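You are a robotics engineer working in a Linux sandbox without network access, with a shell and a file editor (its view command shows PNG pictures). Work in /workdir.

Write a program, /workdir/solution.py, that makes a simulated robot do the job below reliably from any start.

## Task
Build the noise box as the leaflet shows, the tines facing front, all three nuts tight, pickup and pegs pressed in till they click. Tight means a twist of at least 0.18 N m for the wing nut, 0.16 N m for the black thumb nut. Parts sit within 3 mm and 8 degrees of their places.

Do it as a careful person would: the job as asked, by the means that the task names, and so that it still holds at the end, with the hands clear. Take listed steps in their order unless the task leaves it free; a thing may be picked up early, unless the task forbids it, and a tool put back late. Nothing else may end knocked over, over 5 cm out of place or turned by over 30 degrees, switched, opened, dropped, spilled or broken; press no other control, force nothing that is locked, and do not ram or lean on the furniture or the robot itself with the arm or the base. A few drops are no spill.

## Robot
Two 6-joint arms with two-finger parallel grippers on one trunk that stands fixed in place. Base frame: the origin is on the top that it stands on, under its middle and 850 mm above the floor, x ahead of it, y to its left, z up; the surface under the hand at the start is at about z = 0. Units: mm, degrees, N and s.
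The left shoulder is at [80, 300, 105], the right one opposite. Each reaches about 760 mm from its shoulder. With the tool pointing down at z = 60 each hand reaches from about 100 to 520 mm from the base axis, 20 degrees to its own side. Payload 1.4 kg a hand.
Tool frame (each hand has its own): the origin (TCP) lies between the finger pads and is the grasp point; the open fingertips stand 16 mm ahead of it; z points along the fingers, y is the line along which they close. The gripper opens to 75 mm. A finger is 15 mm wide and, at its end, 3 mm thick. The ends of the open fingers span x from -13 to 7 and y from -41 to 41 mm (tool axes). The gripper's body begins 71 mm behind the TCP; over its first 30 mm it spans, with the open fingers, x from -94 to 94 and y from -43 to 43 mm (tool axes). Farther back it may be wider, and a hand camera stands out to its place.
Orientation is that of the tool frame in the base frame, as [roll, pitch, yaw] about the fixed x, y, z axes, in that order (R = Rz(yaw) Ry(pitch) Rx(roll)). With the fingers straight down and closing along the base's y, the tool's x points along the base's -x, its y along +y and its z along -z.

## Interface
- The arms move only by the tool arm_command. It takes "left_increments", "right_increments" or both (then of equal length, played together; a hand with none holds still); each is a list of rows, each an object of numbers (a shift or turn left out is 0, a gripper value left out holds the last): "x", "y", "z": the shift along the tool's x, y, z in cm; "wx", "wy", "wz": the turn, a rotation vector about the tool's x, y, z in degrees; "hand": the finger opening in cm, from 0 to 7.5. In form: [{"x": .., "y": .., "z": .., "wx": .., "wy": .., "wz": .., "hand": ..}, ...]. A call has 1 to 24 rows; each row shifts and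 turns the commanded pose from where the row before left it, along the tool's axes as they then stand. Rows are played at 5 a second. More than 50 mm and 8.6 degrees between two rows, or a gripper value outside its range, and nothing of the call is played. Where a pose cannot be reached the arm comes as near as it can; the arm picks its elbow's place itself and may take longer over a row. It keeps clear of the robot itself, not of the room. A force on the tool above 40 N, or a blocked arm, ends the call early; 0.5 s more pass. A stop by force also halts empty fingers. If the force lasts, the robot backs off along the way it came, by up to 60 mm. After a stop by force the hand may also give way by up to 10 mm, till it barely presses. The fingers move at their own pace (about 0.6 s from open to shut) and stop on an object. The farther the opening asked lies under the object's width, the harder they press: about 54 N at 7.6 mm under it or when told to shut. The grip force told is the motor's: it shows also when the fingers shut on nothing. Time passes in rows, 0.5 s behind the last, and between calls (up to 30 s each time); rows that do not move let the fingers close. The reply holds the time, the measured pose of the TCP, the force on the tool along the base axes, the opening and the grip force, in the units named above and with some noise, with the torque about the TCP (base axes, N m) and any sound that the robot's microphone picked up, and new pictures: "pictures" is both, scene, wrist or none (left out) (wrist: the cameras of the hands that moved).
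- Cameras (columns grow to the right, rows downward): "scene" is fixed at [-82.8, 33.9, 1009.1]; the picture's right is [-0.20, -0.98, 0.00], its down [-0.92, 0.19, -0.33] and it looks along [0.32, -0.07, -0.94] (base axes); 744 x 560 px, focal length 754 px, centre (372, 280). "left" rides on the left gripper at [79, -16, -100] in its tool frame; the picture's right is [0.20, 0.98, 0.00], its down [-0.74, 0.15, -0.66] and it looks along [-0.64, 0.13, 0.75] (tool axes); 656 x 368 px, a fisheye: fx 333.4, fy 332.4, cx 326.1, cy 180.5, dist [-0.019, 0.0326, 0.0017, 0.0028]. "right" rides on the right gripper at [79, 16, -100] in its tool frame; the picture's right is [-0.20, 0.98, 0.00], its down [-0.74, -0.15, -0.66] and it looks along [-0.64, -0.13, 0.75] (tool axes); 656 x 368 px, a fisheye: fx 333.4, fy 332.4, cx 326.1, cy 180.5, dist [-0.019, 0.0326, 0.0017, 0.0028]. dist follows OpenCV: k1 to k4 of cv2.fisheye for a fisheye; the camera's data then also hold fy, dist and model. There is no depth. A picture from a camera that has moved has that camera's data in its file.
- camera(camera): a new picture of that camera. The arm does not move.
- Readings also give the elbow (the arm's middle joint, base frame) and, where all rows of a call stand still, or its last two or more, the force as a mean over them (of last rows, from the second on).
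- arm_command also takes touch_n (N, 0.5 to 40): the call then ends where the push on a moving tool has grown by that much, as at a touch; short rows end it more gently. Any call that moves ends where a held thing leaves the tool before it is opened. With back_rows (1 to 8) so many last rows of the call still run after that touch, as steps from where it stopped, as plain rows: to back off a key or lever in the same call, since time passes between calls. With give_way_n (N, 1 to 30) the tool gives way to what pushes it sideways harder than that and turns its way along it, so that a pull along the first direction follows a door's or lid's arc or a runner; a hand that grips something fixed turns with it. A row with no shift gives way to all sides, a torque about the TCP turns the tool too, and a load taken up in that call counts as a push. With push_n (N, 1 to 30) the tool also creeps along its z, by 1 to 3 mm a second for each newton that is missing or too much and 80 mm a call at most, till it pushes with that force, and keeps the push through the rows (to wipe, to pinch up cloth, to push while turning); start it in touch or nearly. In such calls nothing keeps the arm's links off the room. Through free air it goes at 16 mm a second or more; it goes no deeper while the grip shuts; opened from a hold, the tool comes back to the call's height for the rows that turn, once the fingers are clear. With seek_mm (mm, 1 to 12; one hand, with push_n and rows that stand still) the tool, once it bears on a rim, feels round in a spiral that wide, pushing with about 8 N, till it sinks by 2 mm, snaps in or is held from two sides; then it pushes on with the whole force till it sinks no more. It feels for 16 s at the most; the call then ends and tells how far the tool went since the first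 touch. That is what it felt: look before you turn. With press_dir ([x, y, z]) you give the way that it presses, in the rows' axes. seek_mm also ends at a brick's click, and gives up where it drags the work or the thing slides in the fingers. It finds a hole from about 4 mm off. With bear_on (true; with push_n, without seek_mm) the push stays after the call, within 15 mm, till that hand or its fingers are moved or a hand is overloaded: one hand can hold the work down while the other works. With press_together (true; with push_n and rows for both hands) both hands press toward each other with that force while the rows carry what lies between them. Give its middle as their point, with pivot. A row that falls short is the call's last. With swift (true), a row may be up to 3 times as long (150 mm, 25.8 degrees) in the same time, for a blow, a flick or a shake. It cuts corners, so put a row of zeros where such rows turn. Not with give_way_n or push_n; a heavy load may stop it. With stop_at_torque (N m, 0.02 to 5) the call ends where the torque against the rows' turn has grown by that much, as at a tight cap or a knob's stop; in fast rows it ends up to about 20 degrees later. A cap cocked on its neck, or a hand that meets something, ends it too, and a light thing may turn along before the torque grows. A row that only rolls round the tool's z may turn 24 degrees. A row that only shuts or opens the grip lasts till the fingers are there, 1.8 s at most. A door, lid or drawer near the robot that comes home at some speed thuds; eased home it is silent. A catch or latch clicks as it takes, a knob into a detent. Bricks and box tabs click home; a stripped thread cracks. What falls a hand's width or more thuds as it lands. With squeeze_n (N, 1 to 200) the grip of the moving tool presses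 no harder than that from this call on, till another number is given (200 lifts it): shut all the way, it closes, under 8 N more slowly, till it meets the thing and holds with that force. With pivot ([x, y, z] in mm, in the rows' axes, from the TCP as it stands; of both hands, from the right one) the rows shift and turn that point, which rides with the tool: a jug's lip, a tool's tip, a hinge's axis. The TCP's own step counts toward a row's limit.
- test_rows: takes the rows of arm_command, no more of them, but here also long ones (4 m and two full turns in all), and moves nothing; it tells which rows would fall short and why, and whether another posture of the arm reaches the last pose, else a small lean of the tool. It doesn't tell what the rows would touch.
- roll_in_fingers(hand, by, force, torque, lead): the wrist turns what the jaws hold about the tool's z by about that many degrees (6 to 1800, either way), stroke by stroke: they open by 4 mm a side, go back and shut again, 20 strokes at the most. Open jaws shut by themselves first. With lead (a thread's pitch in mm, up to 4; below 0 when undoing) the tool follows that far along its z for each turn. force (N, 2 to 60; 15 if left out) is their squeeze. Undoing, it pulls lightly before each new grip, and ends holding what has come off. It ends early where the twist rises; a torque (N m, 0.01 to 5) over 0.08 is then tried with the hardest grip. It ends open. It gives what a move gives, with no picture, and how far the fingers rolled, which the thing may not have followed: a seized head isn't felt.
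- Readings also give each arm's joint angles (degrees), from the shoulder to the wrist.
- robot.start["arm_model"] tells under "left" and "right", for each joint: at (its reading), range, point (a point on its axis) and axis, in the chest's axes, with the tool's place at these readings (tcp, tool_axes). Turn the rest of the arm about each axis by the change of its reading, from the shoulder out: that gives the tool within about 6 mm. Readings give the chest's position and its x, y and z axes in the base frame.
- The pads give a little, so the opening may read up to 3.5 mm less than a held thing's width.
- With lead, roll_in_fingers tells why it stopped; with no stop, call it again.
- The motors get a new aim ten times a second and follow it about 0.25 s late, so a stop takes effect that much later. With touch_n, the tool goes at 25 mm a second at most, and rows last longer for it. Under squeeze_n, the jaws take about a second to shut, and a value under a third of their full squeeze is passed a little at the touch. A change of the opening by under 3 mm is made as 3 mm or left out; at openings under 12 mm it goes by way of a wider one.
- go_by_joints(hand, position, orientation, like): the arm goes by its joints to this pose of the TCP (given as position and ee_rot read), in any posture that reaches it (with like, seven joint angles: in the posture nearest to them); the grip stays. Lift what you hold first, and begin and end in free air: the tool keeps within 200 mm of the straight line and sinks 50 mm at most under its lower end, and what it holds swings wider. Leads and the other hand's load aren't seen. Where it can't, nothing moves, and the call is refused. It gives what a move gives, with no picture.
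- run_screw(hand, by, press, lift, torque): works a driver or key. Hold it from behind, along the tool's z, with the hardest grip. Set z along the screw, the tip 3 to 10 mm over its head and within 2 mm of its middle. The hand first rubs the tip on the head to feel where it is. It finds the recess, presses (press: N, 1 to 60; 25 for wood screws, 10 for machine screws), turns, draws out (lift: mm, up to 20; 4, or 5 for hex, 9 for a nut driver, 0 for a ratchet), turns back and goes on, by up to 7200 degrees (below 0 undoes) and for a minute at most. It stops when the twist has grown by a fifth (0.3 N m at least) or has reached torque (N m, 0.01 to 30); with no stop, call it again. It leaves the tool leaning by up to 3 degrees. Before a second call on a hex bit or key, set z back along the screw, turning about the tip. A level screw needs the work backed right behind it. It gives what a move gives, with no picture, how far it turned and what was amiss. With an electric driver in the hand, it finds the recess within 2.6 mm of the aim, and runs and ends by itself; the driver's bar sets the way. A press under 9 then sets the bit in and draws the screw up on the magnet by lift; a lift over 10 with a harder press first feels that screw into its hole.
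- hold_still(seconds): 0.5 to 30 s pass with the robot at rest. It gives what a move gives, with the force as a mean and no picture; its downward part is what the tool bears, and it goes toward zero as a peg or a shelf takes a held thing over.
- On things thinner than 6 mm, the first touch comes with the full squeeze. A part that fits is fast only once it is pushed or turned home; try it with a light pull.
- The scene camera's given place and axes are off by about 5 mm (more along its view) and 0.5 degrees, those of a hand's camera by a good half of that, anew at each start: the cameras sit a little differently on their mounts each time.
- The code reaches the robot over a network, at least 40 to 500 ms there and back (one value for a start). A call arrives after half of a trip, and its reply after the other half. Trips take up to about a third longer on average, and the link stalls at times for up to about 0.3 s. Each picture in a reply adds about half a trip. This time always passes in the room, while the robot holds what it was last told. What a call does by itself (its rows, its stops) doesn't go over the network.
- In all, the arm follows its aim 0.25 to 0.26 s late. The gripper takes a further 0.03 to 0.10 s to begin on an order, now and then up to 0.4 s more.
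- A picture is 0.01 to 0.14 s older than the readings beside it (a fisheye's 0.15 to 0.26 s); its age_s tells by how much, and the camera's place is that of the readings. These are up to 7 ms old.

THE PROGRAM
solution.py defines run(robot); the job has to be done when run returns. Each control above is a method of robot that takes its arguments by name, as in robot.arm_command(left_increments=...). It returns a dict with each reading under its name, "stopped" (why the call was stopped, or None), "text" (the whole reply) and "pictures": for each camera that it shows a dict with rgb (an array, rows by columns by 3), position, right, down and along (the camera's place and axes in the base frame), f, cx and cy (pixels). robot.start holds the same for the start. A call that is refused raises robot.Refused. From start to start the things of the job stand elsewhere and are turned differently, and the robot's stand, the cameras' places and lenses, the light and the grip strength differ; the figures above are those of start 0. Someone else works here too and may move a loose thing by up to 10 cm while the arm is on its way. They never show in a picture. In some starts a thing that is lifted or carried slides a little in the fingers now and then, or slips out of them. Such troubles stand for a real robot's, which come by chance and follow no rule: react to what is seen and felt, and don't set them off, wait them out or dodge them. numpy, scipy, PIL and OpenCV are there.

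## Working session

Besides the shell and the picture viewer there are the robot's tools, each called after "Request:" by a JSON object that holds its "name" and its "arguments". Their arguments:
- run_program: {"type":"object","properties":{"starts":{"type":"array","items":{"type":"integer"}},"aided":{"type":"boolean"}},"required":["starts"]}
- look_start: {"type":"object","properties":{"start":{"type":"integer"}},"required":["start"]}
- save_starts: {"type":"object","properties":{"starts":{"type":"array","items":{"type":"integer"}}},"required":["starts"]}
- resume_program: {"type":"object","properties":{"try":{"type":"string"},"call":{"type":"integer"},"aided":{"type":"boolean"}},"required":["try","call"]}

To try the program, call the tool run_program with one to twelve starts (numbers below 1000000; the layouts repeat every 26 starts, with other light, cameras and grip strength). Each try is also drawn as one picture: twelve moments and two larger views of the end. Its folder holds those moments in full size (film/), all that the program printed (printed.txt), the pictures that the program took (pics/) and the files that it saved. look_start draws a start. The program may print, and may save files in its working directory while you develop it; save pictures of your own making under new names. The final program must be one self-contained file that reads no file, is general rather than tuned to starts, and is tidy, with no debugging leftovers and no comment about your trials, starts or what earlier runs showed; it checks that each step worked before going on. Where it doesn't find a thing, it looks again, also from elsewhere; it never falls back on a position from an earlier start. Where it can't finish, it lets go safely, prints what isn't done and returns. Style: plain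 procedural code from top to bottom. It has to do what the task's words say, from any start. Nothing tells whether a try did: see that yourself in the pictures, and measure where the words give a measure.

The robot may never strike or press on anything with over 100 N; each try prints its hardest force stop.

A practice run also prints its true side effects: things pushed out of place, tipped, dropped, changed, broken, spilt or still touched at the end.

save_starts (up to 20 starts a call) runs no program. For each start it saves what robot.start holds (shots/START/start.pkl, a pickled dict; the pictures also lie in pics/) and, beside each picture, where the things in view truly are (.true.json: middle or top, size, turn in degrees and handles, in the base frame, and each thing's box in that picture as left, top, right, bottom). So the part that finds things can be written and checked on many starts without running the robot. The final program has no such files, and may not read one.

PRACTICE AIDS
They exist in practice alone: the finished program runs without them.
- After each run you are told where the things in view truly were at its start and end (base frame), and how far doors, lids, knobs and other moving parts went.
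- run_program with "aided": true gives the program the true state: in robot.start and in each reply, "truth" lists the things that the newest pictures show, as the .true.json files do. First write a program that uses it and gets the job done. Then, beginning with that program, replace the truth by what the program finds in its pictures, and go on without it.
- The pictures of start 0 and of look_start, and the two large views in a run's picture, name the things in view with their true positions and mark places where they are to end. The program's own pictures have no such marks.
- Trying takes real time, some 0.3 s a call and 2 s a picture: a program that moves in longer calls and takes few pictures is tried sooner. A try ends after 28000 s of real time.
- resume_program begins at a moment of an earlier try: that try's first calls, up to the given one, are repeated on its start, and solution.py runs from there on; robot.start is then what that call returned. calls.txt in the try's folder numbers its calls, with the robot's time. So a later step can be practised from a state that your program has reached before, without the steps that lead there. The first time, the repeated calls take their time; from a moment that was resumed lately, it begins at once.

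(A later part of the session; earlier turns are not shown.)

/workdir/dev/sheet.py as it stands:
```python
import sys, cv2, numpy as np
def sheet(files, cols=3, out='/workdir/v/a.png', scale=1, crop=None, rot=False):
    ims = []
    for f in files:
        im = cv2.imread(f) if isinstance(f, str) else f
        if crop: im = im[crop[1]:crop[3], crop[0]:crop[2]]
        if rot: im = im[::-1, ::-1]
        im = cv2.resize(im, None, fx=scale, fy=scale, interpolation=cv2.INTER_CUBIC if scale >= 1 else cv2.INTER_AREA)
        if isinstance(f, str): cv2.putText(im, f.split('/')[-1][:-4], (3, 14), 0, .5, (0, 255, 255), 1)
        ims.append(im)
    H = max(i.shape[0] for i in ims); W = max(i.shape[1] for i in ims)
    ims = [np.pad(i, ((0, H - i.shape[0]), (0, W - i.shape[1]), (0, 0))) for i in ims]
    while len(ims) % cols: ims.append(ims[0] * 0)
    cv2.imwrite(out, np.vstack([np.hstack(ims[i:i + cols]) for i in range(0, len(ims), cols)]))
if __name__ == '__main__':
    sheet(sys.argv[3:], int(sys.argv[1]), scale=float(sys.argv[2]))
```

```bash
cd /workdir; cat src/f_motion.py src/g_planning.py
```

```text
# ---------------------------------------------------------------- moving

# The joints stick. A joint rests quietly when its aim lies REST from it; it trails its aim by DRAG while it moves;
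# and a pulse of one row moves it by PULSE_GAIN times what the pulse has beyond its threshold.
REST = np.array([0, -0.08, -0.22, 0, 0, 0])
DRAG = np.array([0.55, 1.2, 1.1, 1.4, 1.15, 1.05])
THRESHOLD = np.array([0.24, 0.3, 0.7, 0.7, 0.52, 0.45])
PULSE_GAIN = np.array([0.33, 0.55, 0.48, 0.41, 0.34, 0.4])
STEP_GAIN = np.array([0.75, 0.87, 0.79, 0.56, 0.66, 0.57])
SCATTER = np.array([0.12, 0.18, 0.25, 0.14, 0.08, 0.12])


def resume(hand):
    """Sets the arm's aim to where the arm is, when it is not known after a call that ended early."""
    q, robot = np.clip(arms[hand]['q'] + REST, JOINT_LOW + 1, JOINT_HIGH - 1), session['robot']
    T = link_poses(hand, q)[-1]
    try:
        note(robot.go_by_joints(hand=hand, position=T[:3, 3].tolist(),
                                orientation=Rotation.from_matrix(T[:3, :3]).as_euler('xyz', degrees=True).tolist()))
        arms[hand]['aim'] = q
    except robot.Refused:
        arms[hand]['aim'] = arms[hand]['q']


def play(hand, aims, opening=None, **options):
    """Sends the arm's aim through a list of joint angles, one row each. False if that was cut short."""
    rows, last = [], arms[hand]['aim']
    for aim in np.clip(aims, JOINT_LOW + 0.5, JOINT_HIGH - 0.5):
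        step = untwist(inverse(link_poses(hand, last)[-1]) @ link_poses(hand, aim)[-1])
        parts = int(max(length(step[:3]) / 45, length(step[3:]) / 8)) + 1
        poses = [link_poses(hand, q)[-1] for q in np.linspace(last, aim, parts + 1)]
        for A, B in zip(poses, poses[1:]):
            step = untwist(inverse(A) @ B) / (10, 10, 10, 1, 1, 1)
            rows.append(dict(zip(('x', 'y', 'z', 'wx', 'wy', 'wz'), step.tolist())))
        last = aim
    if opening is not None:
        rows[0]['hand'] = float(np.clip(opening, 0, 75)) / 10
    for part in np.array_split(rows, np.ceil(len(rows) / 24)):
        reply = note(session['robot'].arm_command(**{hand + '_increments': list(part)}, **options))
        if reply['stopped'] or 'out of reach' in reply['text']:
            resume(hand)
            return False
    arms[hand]['aim'] = last
    return True


def follow(hand, corners, speed=150, opening=None, **options):
    """Moves through a list of joint angles at an even pace (mm/s), leading each joint by its drag."""
    if not corners or any(q is None for q in corners):
        return False
    path = np.array([arms[hand]['q'], *corners])
    tips = np.array([link_poses(hand, q)[-1][:3, 3] for q in path])
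    moves = np.diff(path, axis=0)
    spans = np.maximum(length(np.diff(tips, axis=0)), 4.5 * np.abs(moves).max(1)) + 1e-6
    marks = np.r_[0, np.cumsum(spans)]
    count = int(marks[-1] / (speed * 0.2)) + 3
    progress = np.cumsum(np.minimum(np.minimum(np.arange(count) + 1, np.arange(count, 0, -1)), 3))
    stops = progress / progress[-1] * marks[-1]
    aims = np.stack([np.interp(stops, marks, column) for column in path.T], 1) + REST
    ahead = np.stack([np.interp(stops, marks, column) - np.interp(stops - 25, marks, column) for column in path.T], 1)
    led = aims + DRAG * np.clip(ahead / 0.5, -1, 1)
    return play(hand, [*led, led[-1], led[-1], aims[-1], aims[-1]], opening, **options)


def glide(hand, T, speed=60):
    """Moves the tool straight to pose T."""
    A = true_tool(hand)
    step = gap(A, T)
    parts = int(max(length(step[:3]) / 15, length(step[3:]) / 10)) + 1
    return follow(hand, [joints_for(hand, pose(twist(step * k / parts)[:3, :3] @ A[:3, :3], A[:3, 3] + step[:3] * k / parts))
                         for k in range(1, parts + 1)], speed)


def nudge(hand, wish):
    """Moves the joints by small amounts, with pulses, and learns from it how hard each one sticks."""
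    arm = arms[hand]
    start, sign = arm['q'], np.sign(wish)
    wish = wish + np.where(sign == 0, 0, arm['slack'] + sign * BACKLASH)
    side = (sign > 0).astype(int), np.arange(6)
    threshold = THRESHOLD + arm['stick'][side]
    threshold[1] += 0.12 * abs(gravity_torques(hand, start)[1])
    pulse = sign * (threshold + (1 - STEP_GAIN) * np.minimum(np.abs(wish), 1.5)) / PULSE_GAIN
    aims, links = [start + REST], link_poses(hand, start)
    sinking = -jacobian(hand, links, links[6, :3, 3])[2] * wish
    for group in sorted(((1, 1, 0, 0, 1, 0), (0, 0, 1, 0, 0, 0), (0, 0, 0, 1, 0, 1)), key=sinking.dot):
        if (sign * group).any():
            aims += [aims[-1] + (wish + pulse) * group, aims[-1] + wish * group]
    play(hand, aims + aims[-1:])
    short = sign * (wish - (arm['q'] - start))
    arm['stick'][side] = np.clip(arm['stick'][side] + 0.5 * np.clip(short, -0.3, 0.3), -0.35, 0.6)


def miss(hand, T, point):
    """How far a point of the tool, and the tool's turn, are from where they would be at pose T."""
    return gap(true_tool(hand) @ shift(*point), T @ shift(*point))


def size_of(error):
    return max(length(error[:2]), abs(error[2]), np.abs(error[3:]).max() / 1.5)


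def settle(hand, T, tolerance, point=(0, 0, 0), tries=10):
    """Nudges the tool to pose T, till a point of it is within the tolerance (shifts and turns, base axes)."""
    for count in range(tries):
        error = miss(hand, T, point) / tolerance
        if size_of(error) < 1 + 0.06 * count:
            return True
        links = link_poses(hand, arms[hand]['q'])
        J = jacobian(hand, links, place(links[6], point)) / np.array(tolerance)[:, None]
        best, wish = np.inf, None
        for chosen in itertools.product((0, 1), repeat=6):
            K = J * chosen
            step = np.linalg.solve(K.T @ K + 0.01 * np.eye(6), K.T @ error)
            cost = np.sum((error - K @ step) ** 2) + np.sum((K * SCATTER) ** 2) * (0.6 if count else 0.2)
            if any(chosen) and cost < best:
                best, wish = cost, step
        if np.abs(wish).max() > 2.5:
            follow(hand, [arms[hand]['q'] + wish], 40)
        else:
            nudge(hand, wish)
    return False


def shoulder_step(hand, q, depth):
    """The change of the joints that lowers the tool by that much, with the shoulder alone."""
    links = link_poses(hand, q)
    return np.array([0, -depth / jacobian(hand, links, links[6, :3, 3])[2, 1], 0, 0, 0, 0])


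def dip(hand, depth):
    """Lowers the tool slowly on a sure track: all joints but the shoulder stay stuck."""
    start, step = arms[hand]['q'] + REST, shoulder_step(hand, arms[hand]['q'], depth)
    lead = np.sign(step) * 0.8
    return play(hand, [start + lead + step * share for share in (*np.linspace(0, 1, int(abs(depth) / 2) + 2), 1, 1)])


def set_fingers(hand, opening, **options):
    play(hand, [arms[hand]['aim']] * 3, opening, **options)
    return arms[hand]['opening']


# ---------------------------------------------------------------- planning

PARKED = np.array([0.0, -25, 80, 75, 90, 0])


def tool_pose(tips, heading, tilt):
    """The pose with the fingertips at a point, the camera facing one way and the fingers leaning that way."""
    return shift(0, 0, abs(tilt) / 10) @ pose(rz(heading) @ ry(180 - tilt), tips) @ inverse(TIPS)


def azimuth_of(hand, point):
    return np.degrees(np.arctan2(point[1] - 300 * SIDE[hand], point[0] - 60))


def hand_balls(hand, opening):
    """Balls (x, y, z, radius) in the tool's frame that cover the fingers, the gripper's body and the camera."""
    balls = []
    for z in np.linspace(16, -68, 15):
        thickness = np.interp(-z, (-16, 11, 55), (3, 7.4, 26))
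        back = np.interp(-z, (-16, 6, 71), (-5, -24, -85))
        balls += [(x, side * (opening / 2 + y), z, 0) for x in np.linspace(back, 7.4, int((7.4 - back) / 7) + 2)
                  for y in (0, thickness) for side in (1, -1)]
    balls += [(x, y, -86, 16) for x in range(-80, 0, 17) for y in range(-40, 41, 20)]
    balls += [(-44, 0, z, 40) for z in (-115, -150, -185)] + [(x, -12 * SIDE[hand], -128, 24) for x in (10, 35, 60)]
    return np.array(balls + [(79, -16 * SIDE[hand], -106, 26)], float)


def load_balls(name, T):
    points = SHAPES[name]['points']
    points = place(T, points[SHAPES[name]['rank'] < 120 / len(points)])
    return np.c_[points, np.zeros(len(points))]


def arm_balls(links):
    """Balls along the upper arm (the first six), the forearm and the wrist."""
    joints = links[1:5, :3, 3]
    points = np.vstack([np.linspace(a, b, count) for a, b, count in zip(joints, joints[1:], (6, 7, 2))])
    return np.c_[points, np.repeat([38.0, 45.0], (6, 9))]


def obstacles(hand, name=None, tips=None):
    """What an arm has to keep off: solids as (planes, lowest corner, highest corner), and the balls of the other arm.

    Leaves out a part, and all that lies lower than the fingertips or right between them."""
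    solids = []
    for shape, T in [(SHAPES[other], T) for other, T in layout().items() if other != name] + [(ROOM, np.eye(4))]:
        for corners, planes in zip(shape['solids'], shape['planes']):
            corners, planes = place(T, corners), planes @ inverse(T)
            if tips is None or (corners[:, 2].max() > tips[2] and not hidden([planes], tips, tips[None] - (0, 0, 9), 1)):
                solids.append((planes, corners.min(0), corners.max(0)))
    other = 'left' if hand == 'right' else 'right'
    links = link_poses(other, arms[other]['q'] if tips is None else PARKED)
    body = hand_balls(other, 75)[::-3]
    return solids, np.vstack([arm_balls(links), np.c_[place(links[6], body[:, :3]), body[:, 3] + 8]]) + (0, 0, 0, 15)


def clearance(hand, q, balls, around, most=40.0):
    """The least room between the obstacles and the arm at readings q, with these balls on its tool."""
    solids, other_arm = around
    own_arm = arm_balls(link_poses(hand, q))
    on_tool = np.c_[place(true_tool(hand, q), balls[:, :3]), balls[:, 3]]
    every = np.vstack([on_tool, own_arm[2:]])
    centres, radii = every[:, :3], every[:, 3]
    low, high = (centres - radii[:, None]).min(0) - most, (centres + radii[:, None]).max(0) + most
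    room = most
    for planes, first, last in solids:
        if (first < high).all() and (last > low).all():
            outside = length(np.maximum(np.maximum(first - centres, centres - last), 0)) - radii
            near = outside < room
            if near.any():
                beyond = (centres[near] @ planes[:, :3].T + planes[:, 3]).max(1) - radii[near]
                room = min(room, np.where(beyond < 0, beyond, np.maximum(beyond, outside[near])).min())
    base = np.array([(60, 300 * SIDE[hand] + y, z, radius) for y, z, radius in
                     ((0, 25, 45), (0, 60, 45), (-70, -25, 45), (70, -25, 45))])
    for mine, theirs in ((every, other_arm), (on_tool, np.vstack([own_arm[:6], base]))):
        room = min(room, (cdist(mine[:, :3], theirs[:, :3]) - mine[:, 3:] - theirs[:, 3]).min())
    return room


def raised(hand, T, height):
    """Joint angles for the tool that much over pose T, with the fingers leaning outward as far as that needs."""
    azimuth = azimuth_of(hand, T[:3, 3])
    for lean in range(0, 61, 4):
        q = joints_for(hand, pose(rz(azimuth) @ ry(-lean) @ rz(-azimuth) @ T[:3, :3], T[:3, 3] + (0, 0, height)))
        if q is not None:
            return q
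    return None


def carried_balls(hand):
    load = arms[hand]['load']
    balls = hand_balls(hand, arms[hand]['opening'])
    return np.vstack([balls, load_balls(load['name'], load['pose'])]) if load else balls


def route(hand, goal):
    """The corners of a roomy and short way to the joint angles of the goal; None if there is none."""
    start, balls, around = arms[hand]['q'], carried_balls(hand), obstacles(hand)
    least = min(clearance(hand, start, balls, around), clearance(hand, goal, balls, around), 12) - 3
    leave, arrive = ([q] + [raised(hand, true_tool(hand, q), height) for height in (35, 80, 140)] for q in (start, goal))
    drawn_in = [np.r_[q[0], PARKED[1:5], q[5]] for q in (start, goal)]
    nodes = [q for q in leave + drawn_in + arrive[::-1] if q is not None]
    best = [(0.0, [])]
    for k, end in enumerate(nodes[1:], 1):
        choices = [(np.inf, [])]
        for (cost, corners), begin_at in zip(best, nodes[:k]):
            span = 5 * np.abs(end - begin_at).max()
            steps = np.linspace(begin_at, end, int(span / 22) + 2)
            cost += span + 20
            for q in steps[1:]:
                if cost >= min(choices, key=lambda choice: choice[0])[0]:
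                    break
                room = min(clearance(hand, q, balls, around), place(true_tool(hand, q), balls[:, :3])[:, 2].min() + 10)
                cost += np.inf if room < least else (40 - room) ** 2 * 0.006 * span / (len(steps) - 1)
            choices.append((cost, corners + [end]))
        best.append(min(choices, key=lambda choice: choice[0]))
    return best[-1][1] if np.isfinite(best[-1][0]) else None


def travel(hand, goal, opening=None):
    return goal is not None and follow(hand, route(hand, goal), 150, opening)


def site_cost(hand, T, balls, around, rise, roll=0):
    """How awkward it is to come straight down on pose T from that much over it."""
    path = [joints_for(hand, shift(0, 0, height) @ T) for height in (-4, 0, rise / 2, rise)]
    if any(q is None for q in path):
        return np.inf
    room = min(clearance(hand, q, balls, around, 20) for q in path[1:])
    if room < 1:
        return np.inf
    return 150 / room + ((path[0][5] - roll * SIDE[hand]) / 60) ** 2 + max(length(T[:2, 3] - (60, 300 * SIDE[hand])) - 380, 0) / 40


def open_width(name):
    return min(GRIPS[name][1] + 22, 75)


def seat_pose(name, height=0):
    return landmark('box') @ shift(*SEATS[name]) @ shift(0, 0, height)


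def entry_height(name):
    """How high over its seat a part is when it meets its bolt or hole."""
    x, y, z = SEATS[name]
    return {STUDS[0][1]: STUD_TIP, POST[1]: POST_TIP}.get(y, 0) - z


def plan_grip(name):
    """The best hand for a part, the tool's pose in the part's frame, and how the part is turned on its seat."""
    tips, width = GRIPS[name]
    anyhow = range(0, 360, 15)
    headings = {'bridge': (0, 180), 'comb': (0, 180)}.get(name, (0, 180) if 'wing' in name else anyhow)
    best = (np.inf, None)
    for hand in SIDE:
        at_pick, at_seat = (obstacles(hand, name, place(T, tips)) for T in (things[name], seat_pose(name)))
        wide, narrow = hand_balls(hand, open_width(name)), hand_balls(hand, width + 10)
        for tilt in (0, 8, -8, 16, -16, 24, -24, 32, -32):
            lean_cost = (tilt / 8) ** 2 * 0.7
            if lean_cost + 15 > best[0]:
                break
            picks = {h: site_cost(hand, things[name] @ tool_pose(tips, h, tilt), wide, at_pick, 25) for h in headings}
            if min(picks.values()) == np.inf:
                continue
            seats = {h: site_cost(hand, seat_pose(name) @ tool_pose(tips, h, tilt), narrow, at_seat, entry_height(name) + 12,
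                                  90 if 'nut' in name else 0)
                     for h in (headings if name in ('bridge', 'comb') else anyhow)}
            for a, b in itertools.product(picks, seats):
                cost = picks[a] + seats[b] + lean_cost
                if cost < best[0] and (a == b or name != 'comb'):
                    best = (cost, {'hand': hand, 'grip': tool_pose(tips, a, tilt), 'turn': b - a})
    return best[1]


def viewpoints(hand, target):
    """Joint angles from which a hand's camera has a free view of a point, the handiest first."""
    balls, around, views = hand_balls(hand, 75), obstacles(hand), []
    for heading, tilt, distance in itertools.product(range(0, 360, 30), (-15, 0, 15, 30), (220, 280, 340)):
        R = rz(heading) @ ry(180 - tilt)
        T = pose(R, target - R @ place(camera_seat(hand), np.array([0, -0.25, 0.97]) * distance))
        q = joints_for(hand, T) if T[2, 3] > 90 else None
        if q is not None and abs(q[5]) < 105 and clearance(hand, q, balls, around) > 20:
            eye = (T @ camera_seat(hand))[:3, 3]
            if not hidden([solid[0] for solid in around[0]], eye, (target + 0.15 * (eye - target))[None], 0):
                views.append((abs(tilt) / 15 + abs(q[5]) / 60 + abs(distance - 270) / 50, q))
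    return [q for _, q in sorted(views, key=lambda view: view[0])]
```

```bash
cd /workdir; cat src/h_finding.py src/i_seeing.py
```

```text
# ---------------------------------------------------------------- finding things

def camera_pose(picture):
    return session['scene'] if picture['camera'] == 'scene' else true_camera(picture['camera'])


def in_the_way(picture, name):
    """The shapes that may hide a thing in a picture, with their poses in the camera's frame."""
    view, hand = inverse(camera_pose(picture)), picture['camera']
    blockers = [(SHAPES[other], view @ T) for other, T in layout().items() if other != name]
    if hand in SIDE:
        seat, load = inverse(camera_seat(hand)), arms[hand]['load']
        blockers.append((gripper_shape(arms[hand]['opening']), seat))
        if load and load['name'] != name:
            blockers.append((SHAPES[load['name']], seat @ load['pose']))
    return blockers


def developed(picture, camera):
    """Prepares a picture, with the table's tint in it; where too little of the table shows, the last one holds."""
    picture = dict(prepare(picture), camera=camera)
    points = place(inverse(camera_pose(picture)), list(itertools.product(range(80, 450, 12), range(-380, 300, 12), [0])))
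    points = points[in_frame(picture, project(picture, points)) & (points[:, 2] > 0)]
    for shape, X in in_the_way(picture, None):
        points = points[~hidden(shape['planes'], inverse(X)[:3, 3], place(inverse(X), points), 3)]
    tints = picture['tints'][tuple(project(picture, points).astype(int).T[::-1])]
    tints = tints[length(tints[:, :2] - GREY[:2]) < 0.15]
    if len(tints) > 60:
        session['table', camera] = np.median(tints, 0)
    return dict(picture, table=session.get(('table', camera), GREY))


def snap(camera):
    return developed(session['robot'].camera(camera=camera)['pictures'][camera], camera)


def merit(picture, name, found):
    """How well a fitted shape agrees with a picture, by its edges and its colours, from 0 to 2."""
    edge = found['edge']
    if found['share'] == 0:
        return 0.0
    return found['share'] + contrast(paint(picture, PAINTS[name]), edge['pixels'][None], edge, 2.5)[0]


def sight(picture, name, T, span, turn):
    """Looks for a thing within a span and a turn from pose T. Gives its pose, its merit and how much of it shows."""
    shape, mask, view = SHAPES[name], paint(picture, PAINTS[name]), inverse(camera_pose(picture))
    pixel, size = length(place(view, T[:3, 3])) / picture['f'], length(shape['points'][:, :2] @ T[:2, :2].T).max()
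    blockers, grid = in_the_way(picture, name), np.inf
    while grid > 1.5 * pixel:
        grid = max(span / 9, 1.5 * pixel)
        step = min(np.degrees(2.5 * grid / size), 20)
        turns = np.arange(-int(turn / step), int(turn / step) + 1) * step
        starts = [view @ pose(rz(angle) @ T[:3, :3], T[:3, 3]) for angle in turns]
        T = inverse(view) @ scan(picture, shape, starts, view[:3, :2].T, span, blockers if len(starts) < 8 else (), mask)
        span, turn = 2 * grid, min(turn, step)
    axes = block_diag(T[:3, :3], T[:3, :3]).T * (3, 3, 2.5, 0.5, 0.5, 3 if turn else 0.1)
    found = fit(picture, shape, view @ T, axes @ axes.T, blockers, (4, 2.5, 2))
    middle = shape['solids'][0].mean(0)
    seen = inverse(view) @ found['pose']
    eye, direction = inverse(view)[:3, 3], place(seen, middle) - inverse(view)[:3, 3]
    T = pose(rz(gap(T, seen)[5]) @ T[:3, :3], T[:3, 3])
    T[:3, 3] += eye + direction * (place(T, middle)[2] - eye[2]) / direction[2] - place(T, middle)
    return T, merit(picture, name, found), found['edge']['shown']


def blobs(picture, colour):
    """The patches of a colour in a picture: their directions in the base frame, and their solid angles."""
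    mask = cv2.morphologyEx((paint(picture, (colour,)) > 0.5).astype(np.uint8), cv2.MORPH_OPEN, np.ones((2, 2)))
    _, _, stats, middles = cv2.connectedComponentsWithStats(mask)
    return zip(rays(picture, middles[1:]) @ camera_pose(picture)[:3, :3].T, stats[1:, 4] / picture['f'] ** 2)


def on_box(point, margin=0):
    return 'box' in layout() and (np.abs(place(inverse(landmark('box')), point)[:2]) < np.add((130, 80), margin)).all()


def candidates(picture, name):
    """Poses, on the table or on the box, at which a thing would cover a patch of its colour."""
    camera, corners, poses = camera_pose(picture), SHAPES[name]['solids'][0], []
    taken = [T[:3, 3] for other, T in layout().items() if other not in (name, 'box') and name not in ('box', 'stand')]
    for (direction, solid_angle), ground, rest in itertools.product(blobs(picture, PAINTS[name][0]), (0, BOX_TOP), RESTS[name]):
        middle = place(rest, corners.mean(0))
        spot = camera[:3, 3] + direction * (ground + middle[2] - camera[2, 3]) / min(direction[2], -0.2)
        if direction[2] < -0.2 and 20 < spot[0] < 640 and -450 < spot[1] < 350 and (ground > 0) == (name in SEATS and on_box(spot)):
            T = shift(*(spot - middle)) @ rest
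            area = cv2.contourArea(cv2.convexHull(project(picture, place(inverse(camera) @ T, corners)).astype(np.float32)))
            if 0.25 < solid_angle * picture['f'] ** 2 / (area + 1) < (3.5 if 'wing' in name else 1.6) and area > 20:
                poses += [T] if all(length(other - T[:3, 3]) > 12 for other in taken) else []
    return poses


def best_sighting(picture, name):
    """The pose at which a picture most likely shows a thing, and its merit."""
    size, best = length(SHAPES[name]['points'][:, :2]).max(), (None, 0)
    for T in candidates(picture, name):
        if outline(picture, SHAPES[name], inverse(camera_pose(picture)) @ T, in_the_way(picture, name))['shown'] > 0.3:
            T, worth, shown = sight(picture, name, T, 3 + 0.4 * size, PERIODS.get(name, 0) / 2)
            if worth > best[1] and shown > (0.4 if name == 'box' else 0.65):
                best = T, worth
    return best


def find_box(picture):
    """Takes note of the box, with its sockets and bolts the right way round; tells whether it shows."""
    T, worth = best_sighting(picture, 'box')
    if worth > 0.8:
        both = [sight(picture, 'box', T @ pose(rz(turn)), 4, 1) for turn in (0, 180)]
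        set_landmark('box', max(both, key=lambda found: found[1] - 0.03 * found[0][1, 0])[0], (9, 9, 1.5))
    return worth > 0.8


def find_leaflet(picture):
    """The leaflet leans against the wall ahead."""
    found = [sight(picture, 'leaflet', pose(rz(-90), (500, y, 0)), 80, 5) for y in (-150, 0, 150)]
    things['leaflet'] = max(found, key=lambda found: found[1])[0]


def alike(name, T):
    """Of the poses in which a thing looks as it does at T, the one that is turned least from the one known."""
    if name not in things or T[2, 2] < 0.9 or things[name][2, 2] < 0.9:
        return T
    turn = yaw_of(T) - yaw_of(things[name])
    return T @ pose(rz(wrap(turn, PERIODS.get(name, 1e-3)) - turn))


def note_stand(picture, T):
    """Takes note of the stand and its pegs, whose heads tell which way round it is."""
    def heads_seen(S):
        heads = {name: place(inverse(camera_pose(picture)) @ S, (*STAND_HOLES[name], PEG_LENGTHS[name] - 2)) for name in racked}
        return sum(sample(paint(picture, PAINTS[name][:1]), project(picture, head[None, None]))[0, 0]
                   for name, head in heads.items() if 'peg' in name)
    lead = heads_seen(T) - heads_seen(T @ pose(rz(180)))
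    if abs(lead) > 1.5 or 'stand' in things:
        things['stand'] = T @ pose(rz(180)) if lead < -1.5 else T
        things.update({name: things['stand'] @ shift(*STAND_HOLES[name], 6) for name in racked})


def loose_things():
    held = [arm['load']['name'] for arm in arms.values() if arm['load']]
    return [name for name in ('stand', *SEATS) if name not in (*mounted, *racked, *held)]


def notice(picture):
    """Takes note of the leaflet and of the loose things that a hand's picture shows."""
    T, worth, shown = sight(picture, 'leaflet', things['leaflet'], 30, 3)
    if worth > 1.3 and shown > 0.3:
        things['leaflet'] = T
    for name in sorted(loose_things(), key=lambda name: name in things):
        T, worth = best_sighting(picture, name)
        if worth > 1.4:
            far = length(T[:3, 3] - camera_pose(picture)[:3, 3]) > 380
            if far and name in things and length(T[:3, 3] - things[name][:3, 3]) < 25:
                continue
            if name == 'stand':
                note_stand(picture, alike(name, T))
            else:
                things[name] = alike(name, T)


# ---------------------------------------------------------------- measuring with the hands' cameras

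def blur(information, spread):
    """What is left of an information matrix when the measurement has a further error of this spread."""
    return np.linalg.solve(np.eye(6) + information @ np.diag(np.square(spread)), information)


def convinces(picture, name, found):
    if name == 'box':
        return found['share'] > 0.6
    return found['share'] > 0.45 and merit(picture, name, found) > (0.55 if 'spring' in name else 0.9)


def see_fingers(picture):
    """Learns from the fingers' edges how the camera sits on the hand."""
    hand = picture['camera']
    shape, seat = finger_edges(arms[hand]['opening']), SLOT[hand][10:16]

    def predict(mean):
        return inverse(camera_seat(hand, mean))
    X, H = slopes(predict, belief['mean'], seat)
    X = scan(picture, shape, [shift(0, 0, depth) @ X for depth in (-8, -4, 0, 4, 8)], X[:3, :2].T, 6)
    found = fit(picture, shape, X, H @ belief['cov'] @ H.T + np.diag([1, 1, 1, 0.1, 0.1, 0.1]) ** 2)
    if found['share'] > 0.6:
        learn(predict, seat, found)
    return found['share'] > 0.6


def see(picture, name):
    """Finds the box, or the part that is the landmark, near where it is expected, and learns from it.

    Tells whether it is there; None if too little of it would show."""
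    hand, slot = picture['camera'], 'box' if name == 'box' else 'part'
    shape, blockers, indices = SHAPES[name], in_the_way(picture, name), np.r_[SLOT[hand], SLOT[slot]]

    def predict(mean):
        return inverse(true_camera(hand, mean)) @ landmark(slot, mean)
    X, H = slopes(predict, belief['mean'], indices)
    doubt = H @ belief['cov'] @ H.T
    spread, reaches = np.sqrt(np.diag(doubt)), (6, 4, 2.5, 2)
    if len(outline(picture, shape, X, blockers)['points']) < (150 if slot == 'box' else 20):
        return None
    if spread[:3].max() > 1.5 or slot == 'part':
        turns = np.arange(-2, 3) * spread[5] if spread[5] > 1 else [0]
        depths = (0, -15, 15) if spread[2] > 6 and slot == 'box' else [0]
        X = scan(picture, shape, [X @ pose(rz(turn), (0, 0, z)) for turn in turns for z in depths],
                 true_camera(hand)[:2, :3], min(3 * spread[:2].max() + 3, 60), blockers, paint(picture, PAINTS[name]))
        reaches = (12, 9) + reaches if spread[:3].max() > 3 and slot == 'box' else reaches
    found = fit(picture, shape, X, 4 * doubt + np.diag([0.5, 0.5, 0.5, 0.2, 0.2, 0.2]) ** 2, blockers, reaches)
    if not convinces(picture, name, found):
        return False
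    found['information'] = blur(found['information'], (0.1, 0.1, 0.15, 0.05, 0.05, 0.05) if slot == 'box' else
                                (0.15, 0.15, 1.5, 3, 3, 0.5))
    learn(predict, indices, found)
    return True


def box_may_slide(spread):
    k = SLOT['box']
    belief['cov'][k, k] += (spread ** 2, spread ** 2, (spread / 3) ** 2)


def see_box(picture):
    """Keeps track of the box, also if it has slid."""
    seen, cov = see(picture, 'box'), belief['cov'].copy()
    for spread in (3, 12):
        if seen is False:
            box_may_slide(spread)
            seen = see(picture, 'box')
    if not seen:
        belief['cov'] = cov
    return seen


def see_load(picture, spread):
    """Finds the held part anew. It is off by this spread (tool axes, at the fingertips), or more if it has slid."""
    load, seat = arms[picture['camera']]['load'], camera_seat(picture['camera'])
    name, tips = load['name'], inverse(load['pose']) @ TIPS
    shape, blockers, X = SHAPES[name], in_the_way(picture, name), inverse(seat) @ load['pose']
    A = np.array([untwist(tips @ twist(0.01 * axis) @ inverse(tips)) / 0.01 for axis in np.eye(6)]).T
    found = fit(picture, shape, X, A @ np.diag(np.square(spread)) @ A.T, blockers)
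    if found['share'] < 0.8 * load['share'] or np.abs(untwist(inverse(X @ tips) @ found['pose'] @ tips) / spread).max() > 5:
        starts = [X @ tips @ pose(ry(turn)) @ inverse(tips) for turn in range(-24, 25, 3)]
        start = scan(picture, shape, starts, seat[[0, 2], :3], 8, blockers, paint(picture, PAINTS[name]))
        slid = fit(picture, shape, start, A @ np.diag([1.5, 0.3, 1.5, 1, 4, 1]) ** 2 @ A.T, blockers)
        found = slid if slid['share'] > found['share'] + 0.02 else found
    if not convinces(picture, name, found):
        return False
    load.update(pose=seat @ found['pose'], share=found['share'])
    return True


def see_mounted(picture, name, height, turn):
    """Finds a part on its bolt or in its hole anew; it may be off by that height and turn."""
    box, shape, blockers = inverse(camera_pose(picture)) @ landmark('box'), SHAPES[name], in_the_way(picture, name)
    turns = np.arange(-int(turn / 4), int(turn / 4) + 1) * 4
    starts = [box @ mounted[name] @ pose(rz(angle), (0, 0, z)) for angle in turns for z in range(-height, height + 1)]
    start = scan(picture, shape, starts, box[:3, :2].T, 0, blockers, paint(picture, PAINTS[name]))
    found = fit(picture, shape, start, np.diag([0.1, 0.1, 1, 0.3, 0.3, min(turn, 3) + 0.01]) ** 2, blockers, (4, 2.5, 2))
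    if not convinces(picture, name, found):
        return False
    mounted[name] = upright_on_seat(name, inverse(box) @ found['pose'])
    return True


def upright_on_seat(name, X):
    return pose(rz(yaw_of(X)), (*SEATS[name][:2], X[2, 3]))
```

```bash
cd /workdir; cat src/j_steps.py; cat dev/show.py dev/tru.py dev/rec.py
```

```text
# ---------------------------------------------------------------- looking around

LOOKOUTS = ((400, -290, 0), (200, -290, 0), (400, -90, 0), (100, -130, 0), (420, 100, 0), (250, 230, 0), (100, 120, 0))


def need(done, complaint):
    if not done:
        raise RuntimeError(complaint)


def park(hand):
    if np.abs(arms[hand]['q'] - PARKED).max() > 5:
        need(travel(hand, PARKED), f'the {hand} arm found no way to its rest')


def make_room(hand):
    park('left' if hand == 'right' else 'right')


def look_toward(target, choice=0):
    """A picture of a point from a free hand; a later choice is from another side. None if there is no such view."""
    for hand in sorted(SIDE, key=lambda hand: -SIDE[hand] * target[1]):
        if not arms[hand]['load']:
            make_room(hand)
            views = viewpoints(hand, np.array(target, float))
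            if views and travel(hand, views[choice * len(views) // 3], 75):
                return snap(hand)
    return None


def calibrate(hand):
    """Shows the fingers and the box to a hand's camera from several places."""
    side, seen = SIDE[hand], 0
    for x, y, z, turn in ((-40, 30, 170, 0), (-90, 0, 150, 45), (-10, 50, 130, -45), (-70, 40, 115, 0)):
        tips = place(landmark('box'), (x * side, y, z))
        if travel(hand, raised(hand, tool_pose(tips, azimuth_of(hand, tips) + turn * side, 0), 0)):
            for opening in () if seen else (50, 75):
                set_fingers(hand, opening)
                see_fingers(snap(hand))
            picture = snap(hand)
            seen += bool(see(picture, 'box'))
            if seen > 1:
                notice(picture)
    need(seen > 1, f'the {hand} camera does not find the box')
    park(hand)


def search_box():
    for choice in range(3):
        if choice == 0 and find_box(snap('scene')):
            return
        picture = look_toward((250, 0, BOX_TOP), choice)
        if picture and find_box(picture):
            return
    need(False, 'the box is not found')


def search(name):
    """Looks for a thing: where it was last, where the scene camera suspects it, and all over the table."""
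    last = things.pop(name, None)
    for choice in range(2):
        hint = best_sighting(snap('scene'), name)[0]
        for target in [T[:3, 3] for T in (last, hint) if T is not None] + list(LOOKOUTS):
            picture = look_toward(target, choice)
            if picture:
                see_box(picture)
                notice(picture)
            if name in things:
                return
        for hand in SIDE:
            park(hand)
    need(False, f'the {name} is not found')


def survey():
    """Finds everything, and learns where the hands truly are."""
    picture = developed(session['robot'].start['pictures']['scene'], 'scene')
    find_leaflet(picture)
    box_seen = find_box(picture)
    for hand in SIDE:
        resume(hand)
        back_off(hand)
        park(hand)
    if not box_seen:
        search_box()
    box_as_given = landmark('box')
    for hand in SIDE:
        calibrate(hand)
    if box_seen:
        session['scene'] = landmark('box') @ inverse(box_as_given) @ session['scene']
    for name in loose_things():
        if name not in things:
            search(name)


# ---------------------------------------------------------------- taking a part

def back_off(hand):
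    follow(hand, [raised(hand, true_tool(hand), 15), raised(hand, true_tool(hand), 45)], 80)


def look_at_part(picture, name):
    seen = see(picture, name)
    things[name] = landmark('part')
    return seen


def hover_over(name):
    """Brings the best hand over a part, following it if it has been moved; gives the plan for its grip."""
    for _ in range(5):
        if name not in things:
            search(name)
        plan, expected = plan_grip(name), things[name]
        need(plan, f'there is no room to take the {name}')
        hand = plan['hand']
        make_room(hand)
        need(travel(hand, raised(hand, expected @ plan['grip'], 55), open_width(name)), f'there is no way to the {name}')
        picture = snap(hand)
        see_box(picture)
        notice(picture)
        moved = gap(expected, things[name])
        if length(moved[:3]) < 12 and length(moved[3:]) < 12:
            set_landmark('part', things[name], (3, 3, 3 if name in PERIODS else 0.01))
            if look_at_part(picture, name):
                return plan
            search('stand' if name in racked else name)
    need(False, f'the {name} is not seen clearly')


def take(name):
    """Shuts the fingers on a part; gives the hand."""
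    plan = hover_over(name)
    hand, grip = plan['hand'], plan['grip']

    def look():
        picture = snap(hand)
        see_box(picture)
        need(look_at_part(picture, name), f'the {name} is no longer in its place')
    need(follow(hand, [joints_for(hand, shift(0, 0, 22) @ things[name] @ grip)], 80), f'the way to the {name} is blocked')
    look()
    need(glide(hand, shift(0, 0, 2) @ things[name] @ grip), f'the way to the {name} is blocked')
    for _ in range(3):
        look()
        if size_of(miss(hand, things[name] @ grip, TIPS[:3, 3]) / GRASP) < 1.3:
            break
        settle(hand, things[name] @ grip, GRASP, TIPS[:3, 3], 6)
    need(size_of(miss(hand, things[name] @ grip, TIPS[:3, 3]) / GRASP) < 3, f'the fingers do not get round the {name}')
    need(abs(set_fingers(hand, 0) + 1.2 - GRIPS[name][1]) < 3, f'the fingers missed the {name}')
    see_box(snap(hand))
    origin = things.pop(name)
    racked.discard(name)
    offset = untwist(inverse(true_tool(hand) @ TIPS) @ origin @ grip @ TIPS) * (1, 0, 1, 0, 1, 0)
    arms[hand]['load'] = {'name': name, 'pose': TIPS @ twist(offset) @ inverse(grip @ TIPS), 'turn': plan['turn'],
                          'origin': origin, 'share': 0.8}
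    return hand


def look_at_load(hand, spread=(0.2, 0.1, 0.1, 0.2, 0.4, 0.2)):
    name = arms[hand]['load']['name']
    need(arms[hand]['opening'] > 2, f'the {name} has slipped out')
    picture = snap(hand)
    box_seen = see_box(picture)
    need(see_load(picture, spread), f'the {name} is not seen in the fingers')
    return box_seen


def lift(hand):
    glide(hand, shift(0, 0, 24) @ true_tool(hand))
    look_at_load(hand, (0.7, 0.3, 0.3, 0.5, 1, 0.5))


# ---------------------------------------------------------------- fitting a part

GRASP = np.array([0.8, 0.8, 0.8, 1.3, 1.3, 1.6])
FINE = np.array([0.4, 0.4, 1.0, 1.2, 1.2, 1.2])


def tool_over_seat(hand, height):
    load = arms[hand]['load']
    return seat_pose(load['name'], height) @ pose(rz(load['turn'])) @ inverse(load['pose'])


def load_in_box(hand):
    return inverse(landmark('box')) @ true_tool(hand) @ arms[hand]['load']['pose']


def off_seat(hand):
    """How far the held part is beside its seat, and how far over it."""
    name = arms[hand]['load']['name']
    hole = (0, 0, CROWNS.get(name, 0))
    offset = place(load_in_box(hand), hole) - hole - SEATS[name]
    return length(offset[:2]), offset[2]


def look_at_seat(hand):
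    need(look_at_load(hand), 'the box is not seen')


def line_up(hand, entry, height, slack, aside):
    """Holds the part that high over its entry, where a dip will bring it onto it."""
    load = arms[hand]['load']
    tolerance = slack * FINE * (1, 1, 1, 1, 1, 0.6 if load['name'] in ('bridge', 'comb') else 4)
    for count in range(5):
        q = joints_for(hand, tool_over_seat(hand, entry - 1.5) @ shift(*aside, 0))
        need(q is not None, f'the place of the {load["name"]} is out of reach')
        T, hole = true_tool(hand, q - shoulder_step(hand, q, height + 1.5)), place(load['pose'], (0, 0, CROWNS.get(load['name'], 0)))
        if size_of(miss(hand, T, hole) / tolerance) < 1.2 + 0.1 * count:
            return
        settle(hand, T, tolerance, hole, 8)
        look_at_seat(hand)


def thread_on(hand):
    """Brings the held part onto its bolt or into its hole."""
    name = arms[hand]['load']['name']
    crown = CROWNS.get(name, 0)
    entry = entry_height(name) - crown
    need(travel(hand, joints_for(hand, tool_over_seat(hand, entry + crown + 12))), f'the {name} did not get to its place')
    look_at_seat(hand)
    if crown:
        glide(hand, tool_over_seat(hand, entry + 10), 30)
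        look_at_seat(hand)
    for aside in ((0, 0), (0, 0), (0.9, 0), (-0.9, 0), (0, 0.9), (0, -0.9)):
        line_up(hand, entry, 7, 3, aside)
        line_up(hand, entry, 4, 1, aside)
        dip(hand, off_seat(hand)[1] - entry + 10)
        box_may_slide(0.3)
        look_at_seat(hand)
        beside, over = off_seat(hand)
        if beside < 1.8 and over < entry - (1.8 if 'nut' in name else 3.5):
            return
        dip(hand, over - entry - 7)
        look_at_seat(hand)
    need(False, f'the {name} does not go on')


def let_go(hand, opening):
    name = arms[hand]['load']['name']
    mounted[name], arms[hand]['load'] = upright_on_seat(name, load_in_box(hand)), None
    set_fingers(hand, opening)


def look_at_mounted(hand, name, height, turn):
    picture = snap(hand)
    box_may_slide(0.5)
    see_box(picture)
    return see_mounted(picture, name, height, turn if name in PERIODS else 0)


def press_home(hand):
    """Pushes the held part straight down, harder and harder, till it clicks."""
    load = arms[hand]['load']
    for force in (12, 20, 30, 30):
        if session['clicks'] == load['clicks']:
            down = -link_poses(hand, arms[hand]['q'])[-1][2, :3]
            note(session['robot'].arm_command(**{hand + '_increments': [{'z': 0.0}] * 12}, push_n=force, press_dir=down.tolist()))
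    resume(hand)
    need(session['clicks'] > load['clicks'], f'the {load["name"]} does not click')


def set_down(hand):
    """Lowers the held part along its bolt or into its hole, and leaves it on its seat."""
    name = arms[hand]['load']['name']
    for depth in (3, 7, 12):
        glide(hand, tool_over_seat(hand, -depth), 30)
        box_may_slide(1)
        look_at_seat(hand)
        if off_seat(hand)[1] < (5 if name in PRESSED else 1.5):
            break
    if name in PRESSED:
        press_home(hand)
        look_at_seat(hand)
    let_go(hand, min(GRIPS[name][1] + 12, 75))
    back_off(hand)
    need(look_at_mounted(hand, name, 5, 3), f'the {name} is not seen on its seat')
    need(abs(mounted[name][2, 3] - SEATS[name][2]) < 6, f'the {name} is not down on its seat')


# ---------------------------------------------------------------- screwing a nut down

def swing(hand, T, name, angles, rise=0):
    """Joint angles for the tool at pose T, turned about a nut's bolt by each angle, as far as the arm gets."""
    axis, path = seat_pose(name), []
    for angle in angles:
        q = joints_for(hand, axis @ pose(rz(angle), (0, 0, rise)) @ inverse(axis) @ T)
        if q is None or abs(q[5]) > 110 or (path and abs(q[5] - path[-1][5]) > 30):
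            break
        path.append(q)
    return path


def twist_of(hand):
    return session['reply'][hand + '_wrist_torque'][2]


def turn_nut(hand, name):
    """Turns the gripped nut as far as the wrist goes, or till it is tight. Gives the angle and whether it is tight."""
    start, tight = true_tool(hand), False
    if not (follow(hand, swing(hand, start, name, range(-6, -200, -6), -6), 200, stop_at_torque=0.12) and twist_of(hand) < 0.2):
        for q in swing(hand, true_tool(hand), name, range(-6, -200, -6), -8):
            play(hand, [q + REST] * 3)
            tight = twist_of(hand) > (0.42 if 'wing' in name else 0.34)
            if tight or arms[hand]['opening'] < 2:
                break
    return (yaw_of(start) - yaw_of(true_tool(hand)) + 30) % 360 - 30, tight


def nut_grip(name, heading):
    return landmark('box') @ mounted[name] @ tool_pose(GRIPS[name][0], heading, 0)


def grip_nut_anew(hand, name, wide):
    """Takes the nut with the hand and from the side that leave the longest stroke; gives that hand."""
    _, side, heading = max((len(swing(side, nut_grip(name, heading), name, range(0, -200, -10))) + 3 * (side == hand), side, heading)
                           for side in SIDE for heading in ((0, 180) if 'wing' in name else range(0, 360, 20)))
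    back = swing(side, nut_grip(name, heading), name, range(0, -200, -10), 3)
    need(back, f'the {name} is out of reach')
    apart = [np.abs(q - arms[side]['q']).max() for q in back]
    if min(apart) < 25:
        follow(side, back[np.argmin(apart)::-1], 200)
    else:
        back_off(hand)
        make_room(side)
        need(travel(side, raised(side, nut_grip(name, heading), 30), wide), f'there is no way to the {name}')
        look_at_mounted(side, name, 2, 12)
        glide(side, shift(0, 0, 3) @ nut_grip(name, heading))
    need(look_at_mounted(side, name, 2, 12) or look_at_mounted(side, name, 6, 90), f'the {name} is not seen on its bolt')
    settle(side, nut_grip(name, heading), (1, 1, 1, 1.5, 1.5, 4), TIPS[:3, 3], 6)
    need(abs(set_fingers(side, 0) + 1.2 - GRIPS[name][1]) < 3, f'the fingers missed the {name}')
    return side


def screw_down(hand):
    """Screws down the nut that the hand holds on its bolt, stroke by stroke, till it is tight."""
    name = arms[hand]['load']['name']
    wide = 48 if 'wing' in name else 40
    tight = turn_nut(hand, name)[1]
    let_go(hand, wide)
    for _ in range(2 * int(entry_height(name)) + 12):
        if tight and mounted[name][2, 3] < SEATS[name][2] + 6:
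            back_off(hand)
            need(look_at_mounted(hand, name, 2, 40), f'the {name} is not seen on its seat')
            return
        hand = grip_nut_anew(hand, name, wide)
        angle, tight = turn_nut(hand, name)
        set_fingers(hand, wide)
        mounted[name] = mounted[name] @ pose(rz(-angle), (0, 0, -angle / 360))
    need(False, f'the {name} does not get tight')


def mount(name):
    hand = take(name)
    arms[hand]['load']['clicks'] = session['clicks']
    lift(hand)
    thread_on(hand)
    if 'nut' in name:
        screw_down(hand)
    else:
        set_down(hand)


"""show.py run cols size  n[:name] ...  -> crops of the fits made after call n"""
import sys, pickle, glob, cv2, numpy as np
from sheet import sheet
def fits(run):
    run = glob.glob(f'/workdir/runs/{run}*')[0]; f = open(run + '/fits.pkl', 'rb'); out = []
    files = {c: sorted(glob.glob(f'{run}/pics/*_{c}.png'), key=lambda x: int(x.split('/')[-1].split('_')[0])) for c in ('left', 'right', 'scene')}
    while True:
        try: d = pickle.load(f)
        except Exception: return out
        if d['cam'] and d['k'] < len(files[d['cam']]): d['file'] = files[d['cam']][d['k']]; out.append(d)
def tile(ds, size, dots=True, margin=14, gamma=.75, whole=False):
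    im = cv2.imread(ds[0]['file']); im = (255 * (im / 255.) ** gamma).astype(np.uint8); uv = ds[-1]['pixels']
    if whole or not len(uv): k = size / im.shape[1]; o = np.zeros(2); out = (size, int(im.shape[0] * k))
    else: c = (uv.min(0) + uv.max(0)) / 2; r = int(np.ptp(uv, axis=0).max() / 2 + margin); o = np.round(c - r); k = size / (2 * r); out = (size, size)
    im = cv2.warpAffine(im, np.array([[k, 0, (0.5 - o[0]) * k - .5], [0, k, (0.5 - o[1]) * k - .5]]), out, flags=cv2.INTER_CUBIC)
    for d in ds if dots else []:
        for u, r in zip(d['pixels'], d['found'] if d['found'] is not None else np.zeros(len(d['pixels']))):
            cv2.circle(im, tuple(np.round(((u - o + .5) * k - .5) * 8).astype(int).tolist()), 8, (0, 255, 0) if r else (0, 0, 255), -1, cv2.LINE_AA, 3)
    cv2.putText(im, f"{ds[-1]['n']} {ds[-1]['name']} {ds[-1]['share']:.2f}", (3, 14), 0, .45, (0, 255, 255), 1); return im
if __name__ == '__main__':
    F = fits(sys.argv[1]); ims = []
    for a in sys.argv[4:]:
        whole, dots = 'w' in a, 'r' not in a; n = int(a.strip('wrq')); ds = [d for d in F if d['n'] == n and (d['quiet'] == ('q' in a))]
        if ds: ims.append(tile(ds, int(sys.argv[3]), dots, whole=whole))
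        else: print('no fit at', n)
    sheet(ims, int(sys.argv[2]))
from lib import *
import lib, pickle, json
np.set_printoptions(precision=2, suppress=True, linewidth=200)
TN = {'walnut bridge': 'bridge', 'tine comb': 'comb', 'orange pickup': 'pickup', 'long black sleeve': 'black sleeve', 'short white sleeve': 'white sleeve', 'black thumb nut': 'thumb nut', 'large bell': 'large bell', 'small bell': 'small bell',
      'red tone peg': 'red peg', 'yellow tone peg': 'yellow peg', 'green tone peg': 'green peg', 'blue tone peg': 'blue peg', 'short spring peg': 'short spring', 'long spring peg': 'long spring'}
HOLE = {'red peg': 0, 'green peg': 1, 'blue peg': 2, 'short spring': 3, 'long spring': 4, 'yellow peg': 5}
def true_things(truth):
    out = {}; wings = []
    for t in truth:
        T = pose(rz(t['yaw']), t['centre'][:2] + [t['foot_top_z'][0]])
        if t['name'] == 'noise box body': out['box'] = shift(0, 0, BOX_TOP) @ T
        elif t['name'] == 'wing nut': wings.append(T)
        elif t['name'] == 'wooden peg rack': pass
        elif t['name'] in TN: out[TN[t['name']]] = T @ shift(0, 24, 0) if t['name'] == 'tine comb' else T
    for n, T in zip(('left wing nut', 'right wing nut'), sorted(wings, key=lambda T: -T[1, 3])): out[n] = T
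    return out
def add_stand(out):
    have = [n for n in HOLE if n in out]
    A = np.array([STAND_HOLES[n] for n in have], float); B = np.array([out[n][:2, 3] for n in have]); a, b = A - A.mean(0), B - B.mean(0)
    yaw = np.degrees(np.arctan2((a[:, 0] * b[:, 1] - a[:, 1] * b[:, 0]).sum(), (a * b).sum())); R = rz(yaw)
    S = pose(R, np.r_[B.mean(0) - R[:2, :2] @ A.mean(0), 0]); out['stand'] = S
    err = max(length(place(S, (*STAND_HOLES[n], 6))[:2] - out[n][:2, 3]) for n in have)
    for n in HOLE: out.setdefault(n, S @ shift(*STAND_HOLES[n], 6))
    return err
def shot(s):
    d = pickle.load(open(f'/workdir/shots/{s}/start.pkl', 'rb')); tr = []
    for c in ('scene', 'left', 'right'):
        for t in json.load(open(f'/workdir/shots/{s}/pics/000_{c}.true.json'))['things']:
            if not any(u['name'] == t['name'] and u['centre'] == t['centre'] for u in tr): tr.append(t)
    return d, true_things(tr)
class Fake:
    def __init__(s, d): s.start = d
import pickle, glob, cv2, numpy as np, time
class Rec:
    """records every call; notes added with .mark()"""
    def __init__(s, robot):
        s.robot = robot; s.start = robot.start; s.Refused = robot.Refused; s.f = open('rec.pkl', 'wb'); s.n = 0; s.put('start', {}, robot.start)
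    def put(s, name, kw, r):
        d = {k: v for k, v in r.items() if k != 'pictures'}
        d['pictures'] = {c: {k: v for k, v in p.items() if k != 'rgb'} for c, p in (r.get('pictures') or {}).items()}
        pickle.dump((name, kw, d), s.f); s.f.flush()
    def mark(s, tag, **kw): pickle.dump(('mark', dict(kw, tag=tag), {'pictures': {}}), s.f); s.f.flush()
    def __getattr__(s, name):
        def call(**kw):
            try: r = getattr(s.robot, name)(**kw)
            except s.Refused as e:
                print('REFUSED', name, e); pickle.dump((name, kw, {'refused': str(e), 'pictures': {}}), s.f); s.f.flush(); raise
            s.n += 1; s.put(name, kw, r)
            if r.get('stopped') or 'out of reach' in r.get('text', ''): print('  !! call', s.n, name, r.get('stopped'), [l for l in r['text'].split('\n') if 'reach' in l][:1])
            return r
        return call
def records(run, lazy=False):
    run = glob.glob(f'/workdir/runs/{run}*')[0]; out = []; f = open(run + '/rec.pkl', 'rb')
    files = {c: sorted(glob.glob(f'{run}/pics/*_{c}.png'), key=lambda x: int(x.split('/')[-1].split('_')[0])) for c in ('left', 'right', 'scene')}
    while True:
        try: name, kw, d = pickle.load(f)
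        except Exception: break
        for c, p in d['pictures'].items(): p['file'] = files[c].pop(0) if files[c] else None
        out.append((name, kw, d))
    return out
def full(d):
    d = dict(d); d['pictures'] = {c: dict(p, rgb=cv2.imread(p['file'])[:, :, ::-1].copy()) for c, p in d['pictures'].items()}
    return d
class End(BaseException): pass
class Replay:
    class Refused(Exception): pass
    def __init__(s, run):
        s.R = [r for r in records(run) if r[0] != 'mark']; s.start = full(s.R[0][2]); s.n = 0
    def mark(s, *a, **k): pass
    def __getattr__(s, name):
        def call(**kw):
            s.n += 1
            if s.n >= len(s.R) or s.R[s.n][0] != name: raise End(f'{s.n} wanted {name}')
            if 'refused' in s.R[s.n][2]: raise s.Refused(s.R[s.n][2]['refused'])
            return full(s.R[s.n][2])
        return call
```

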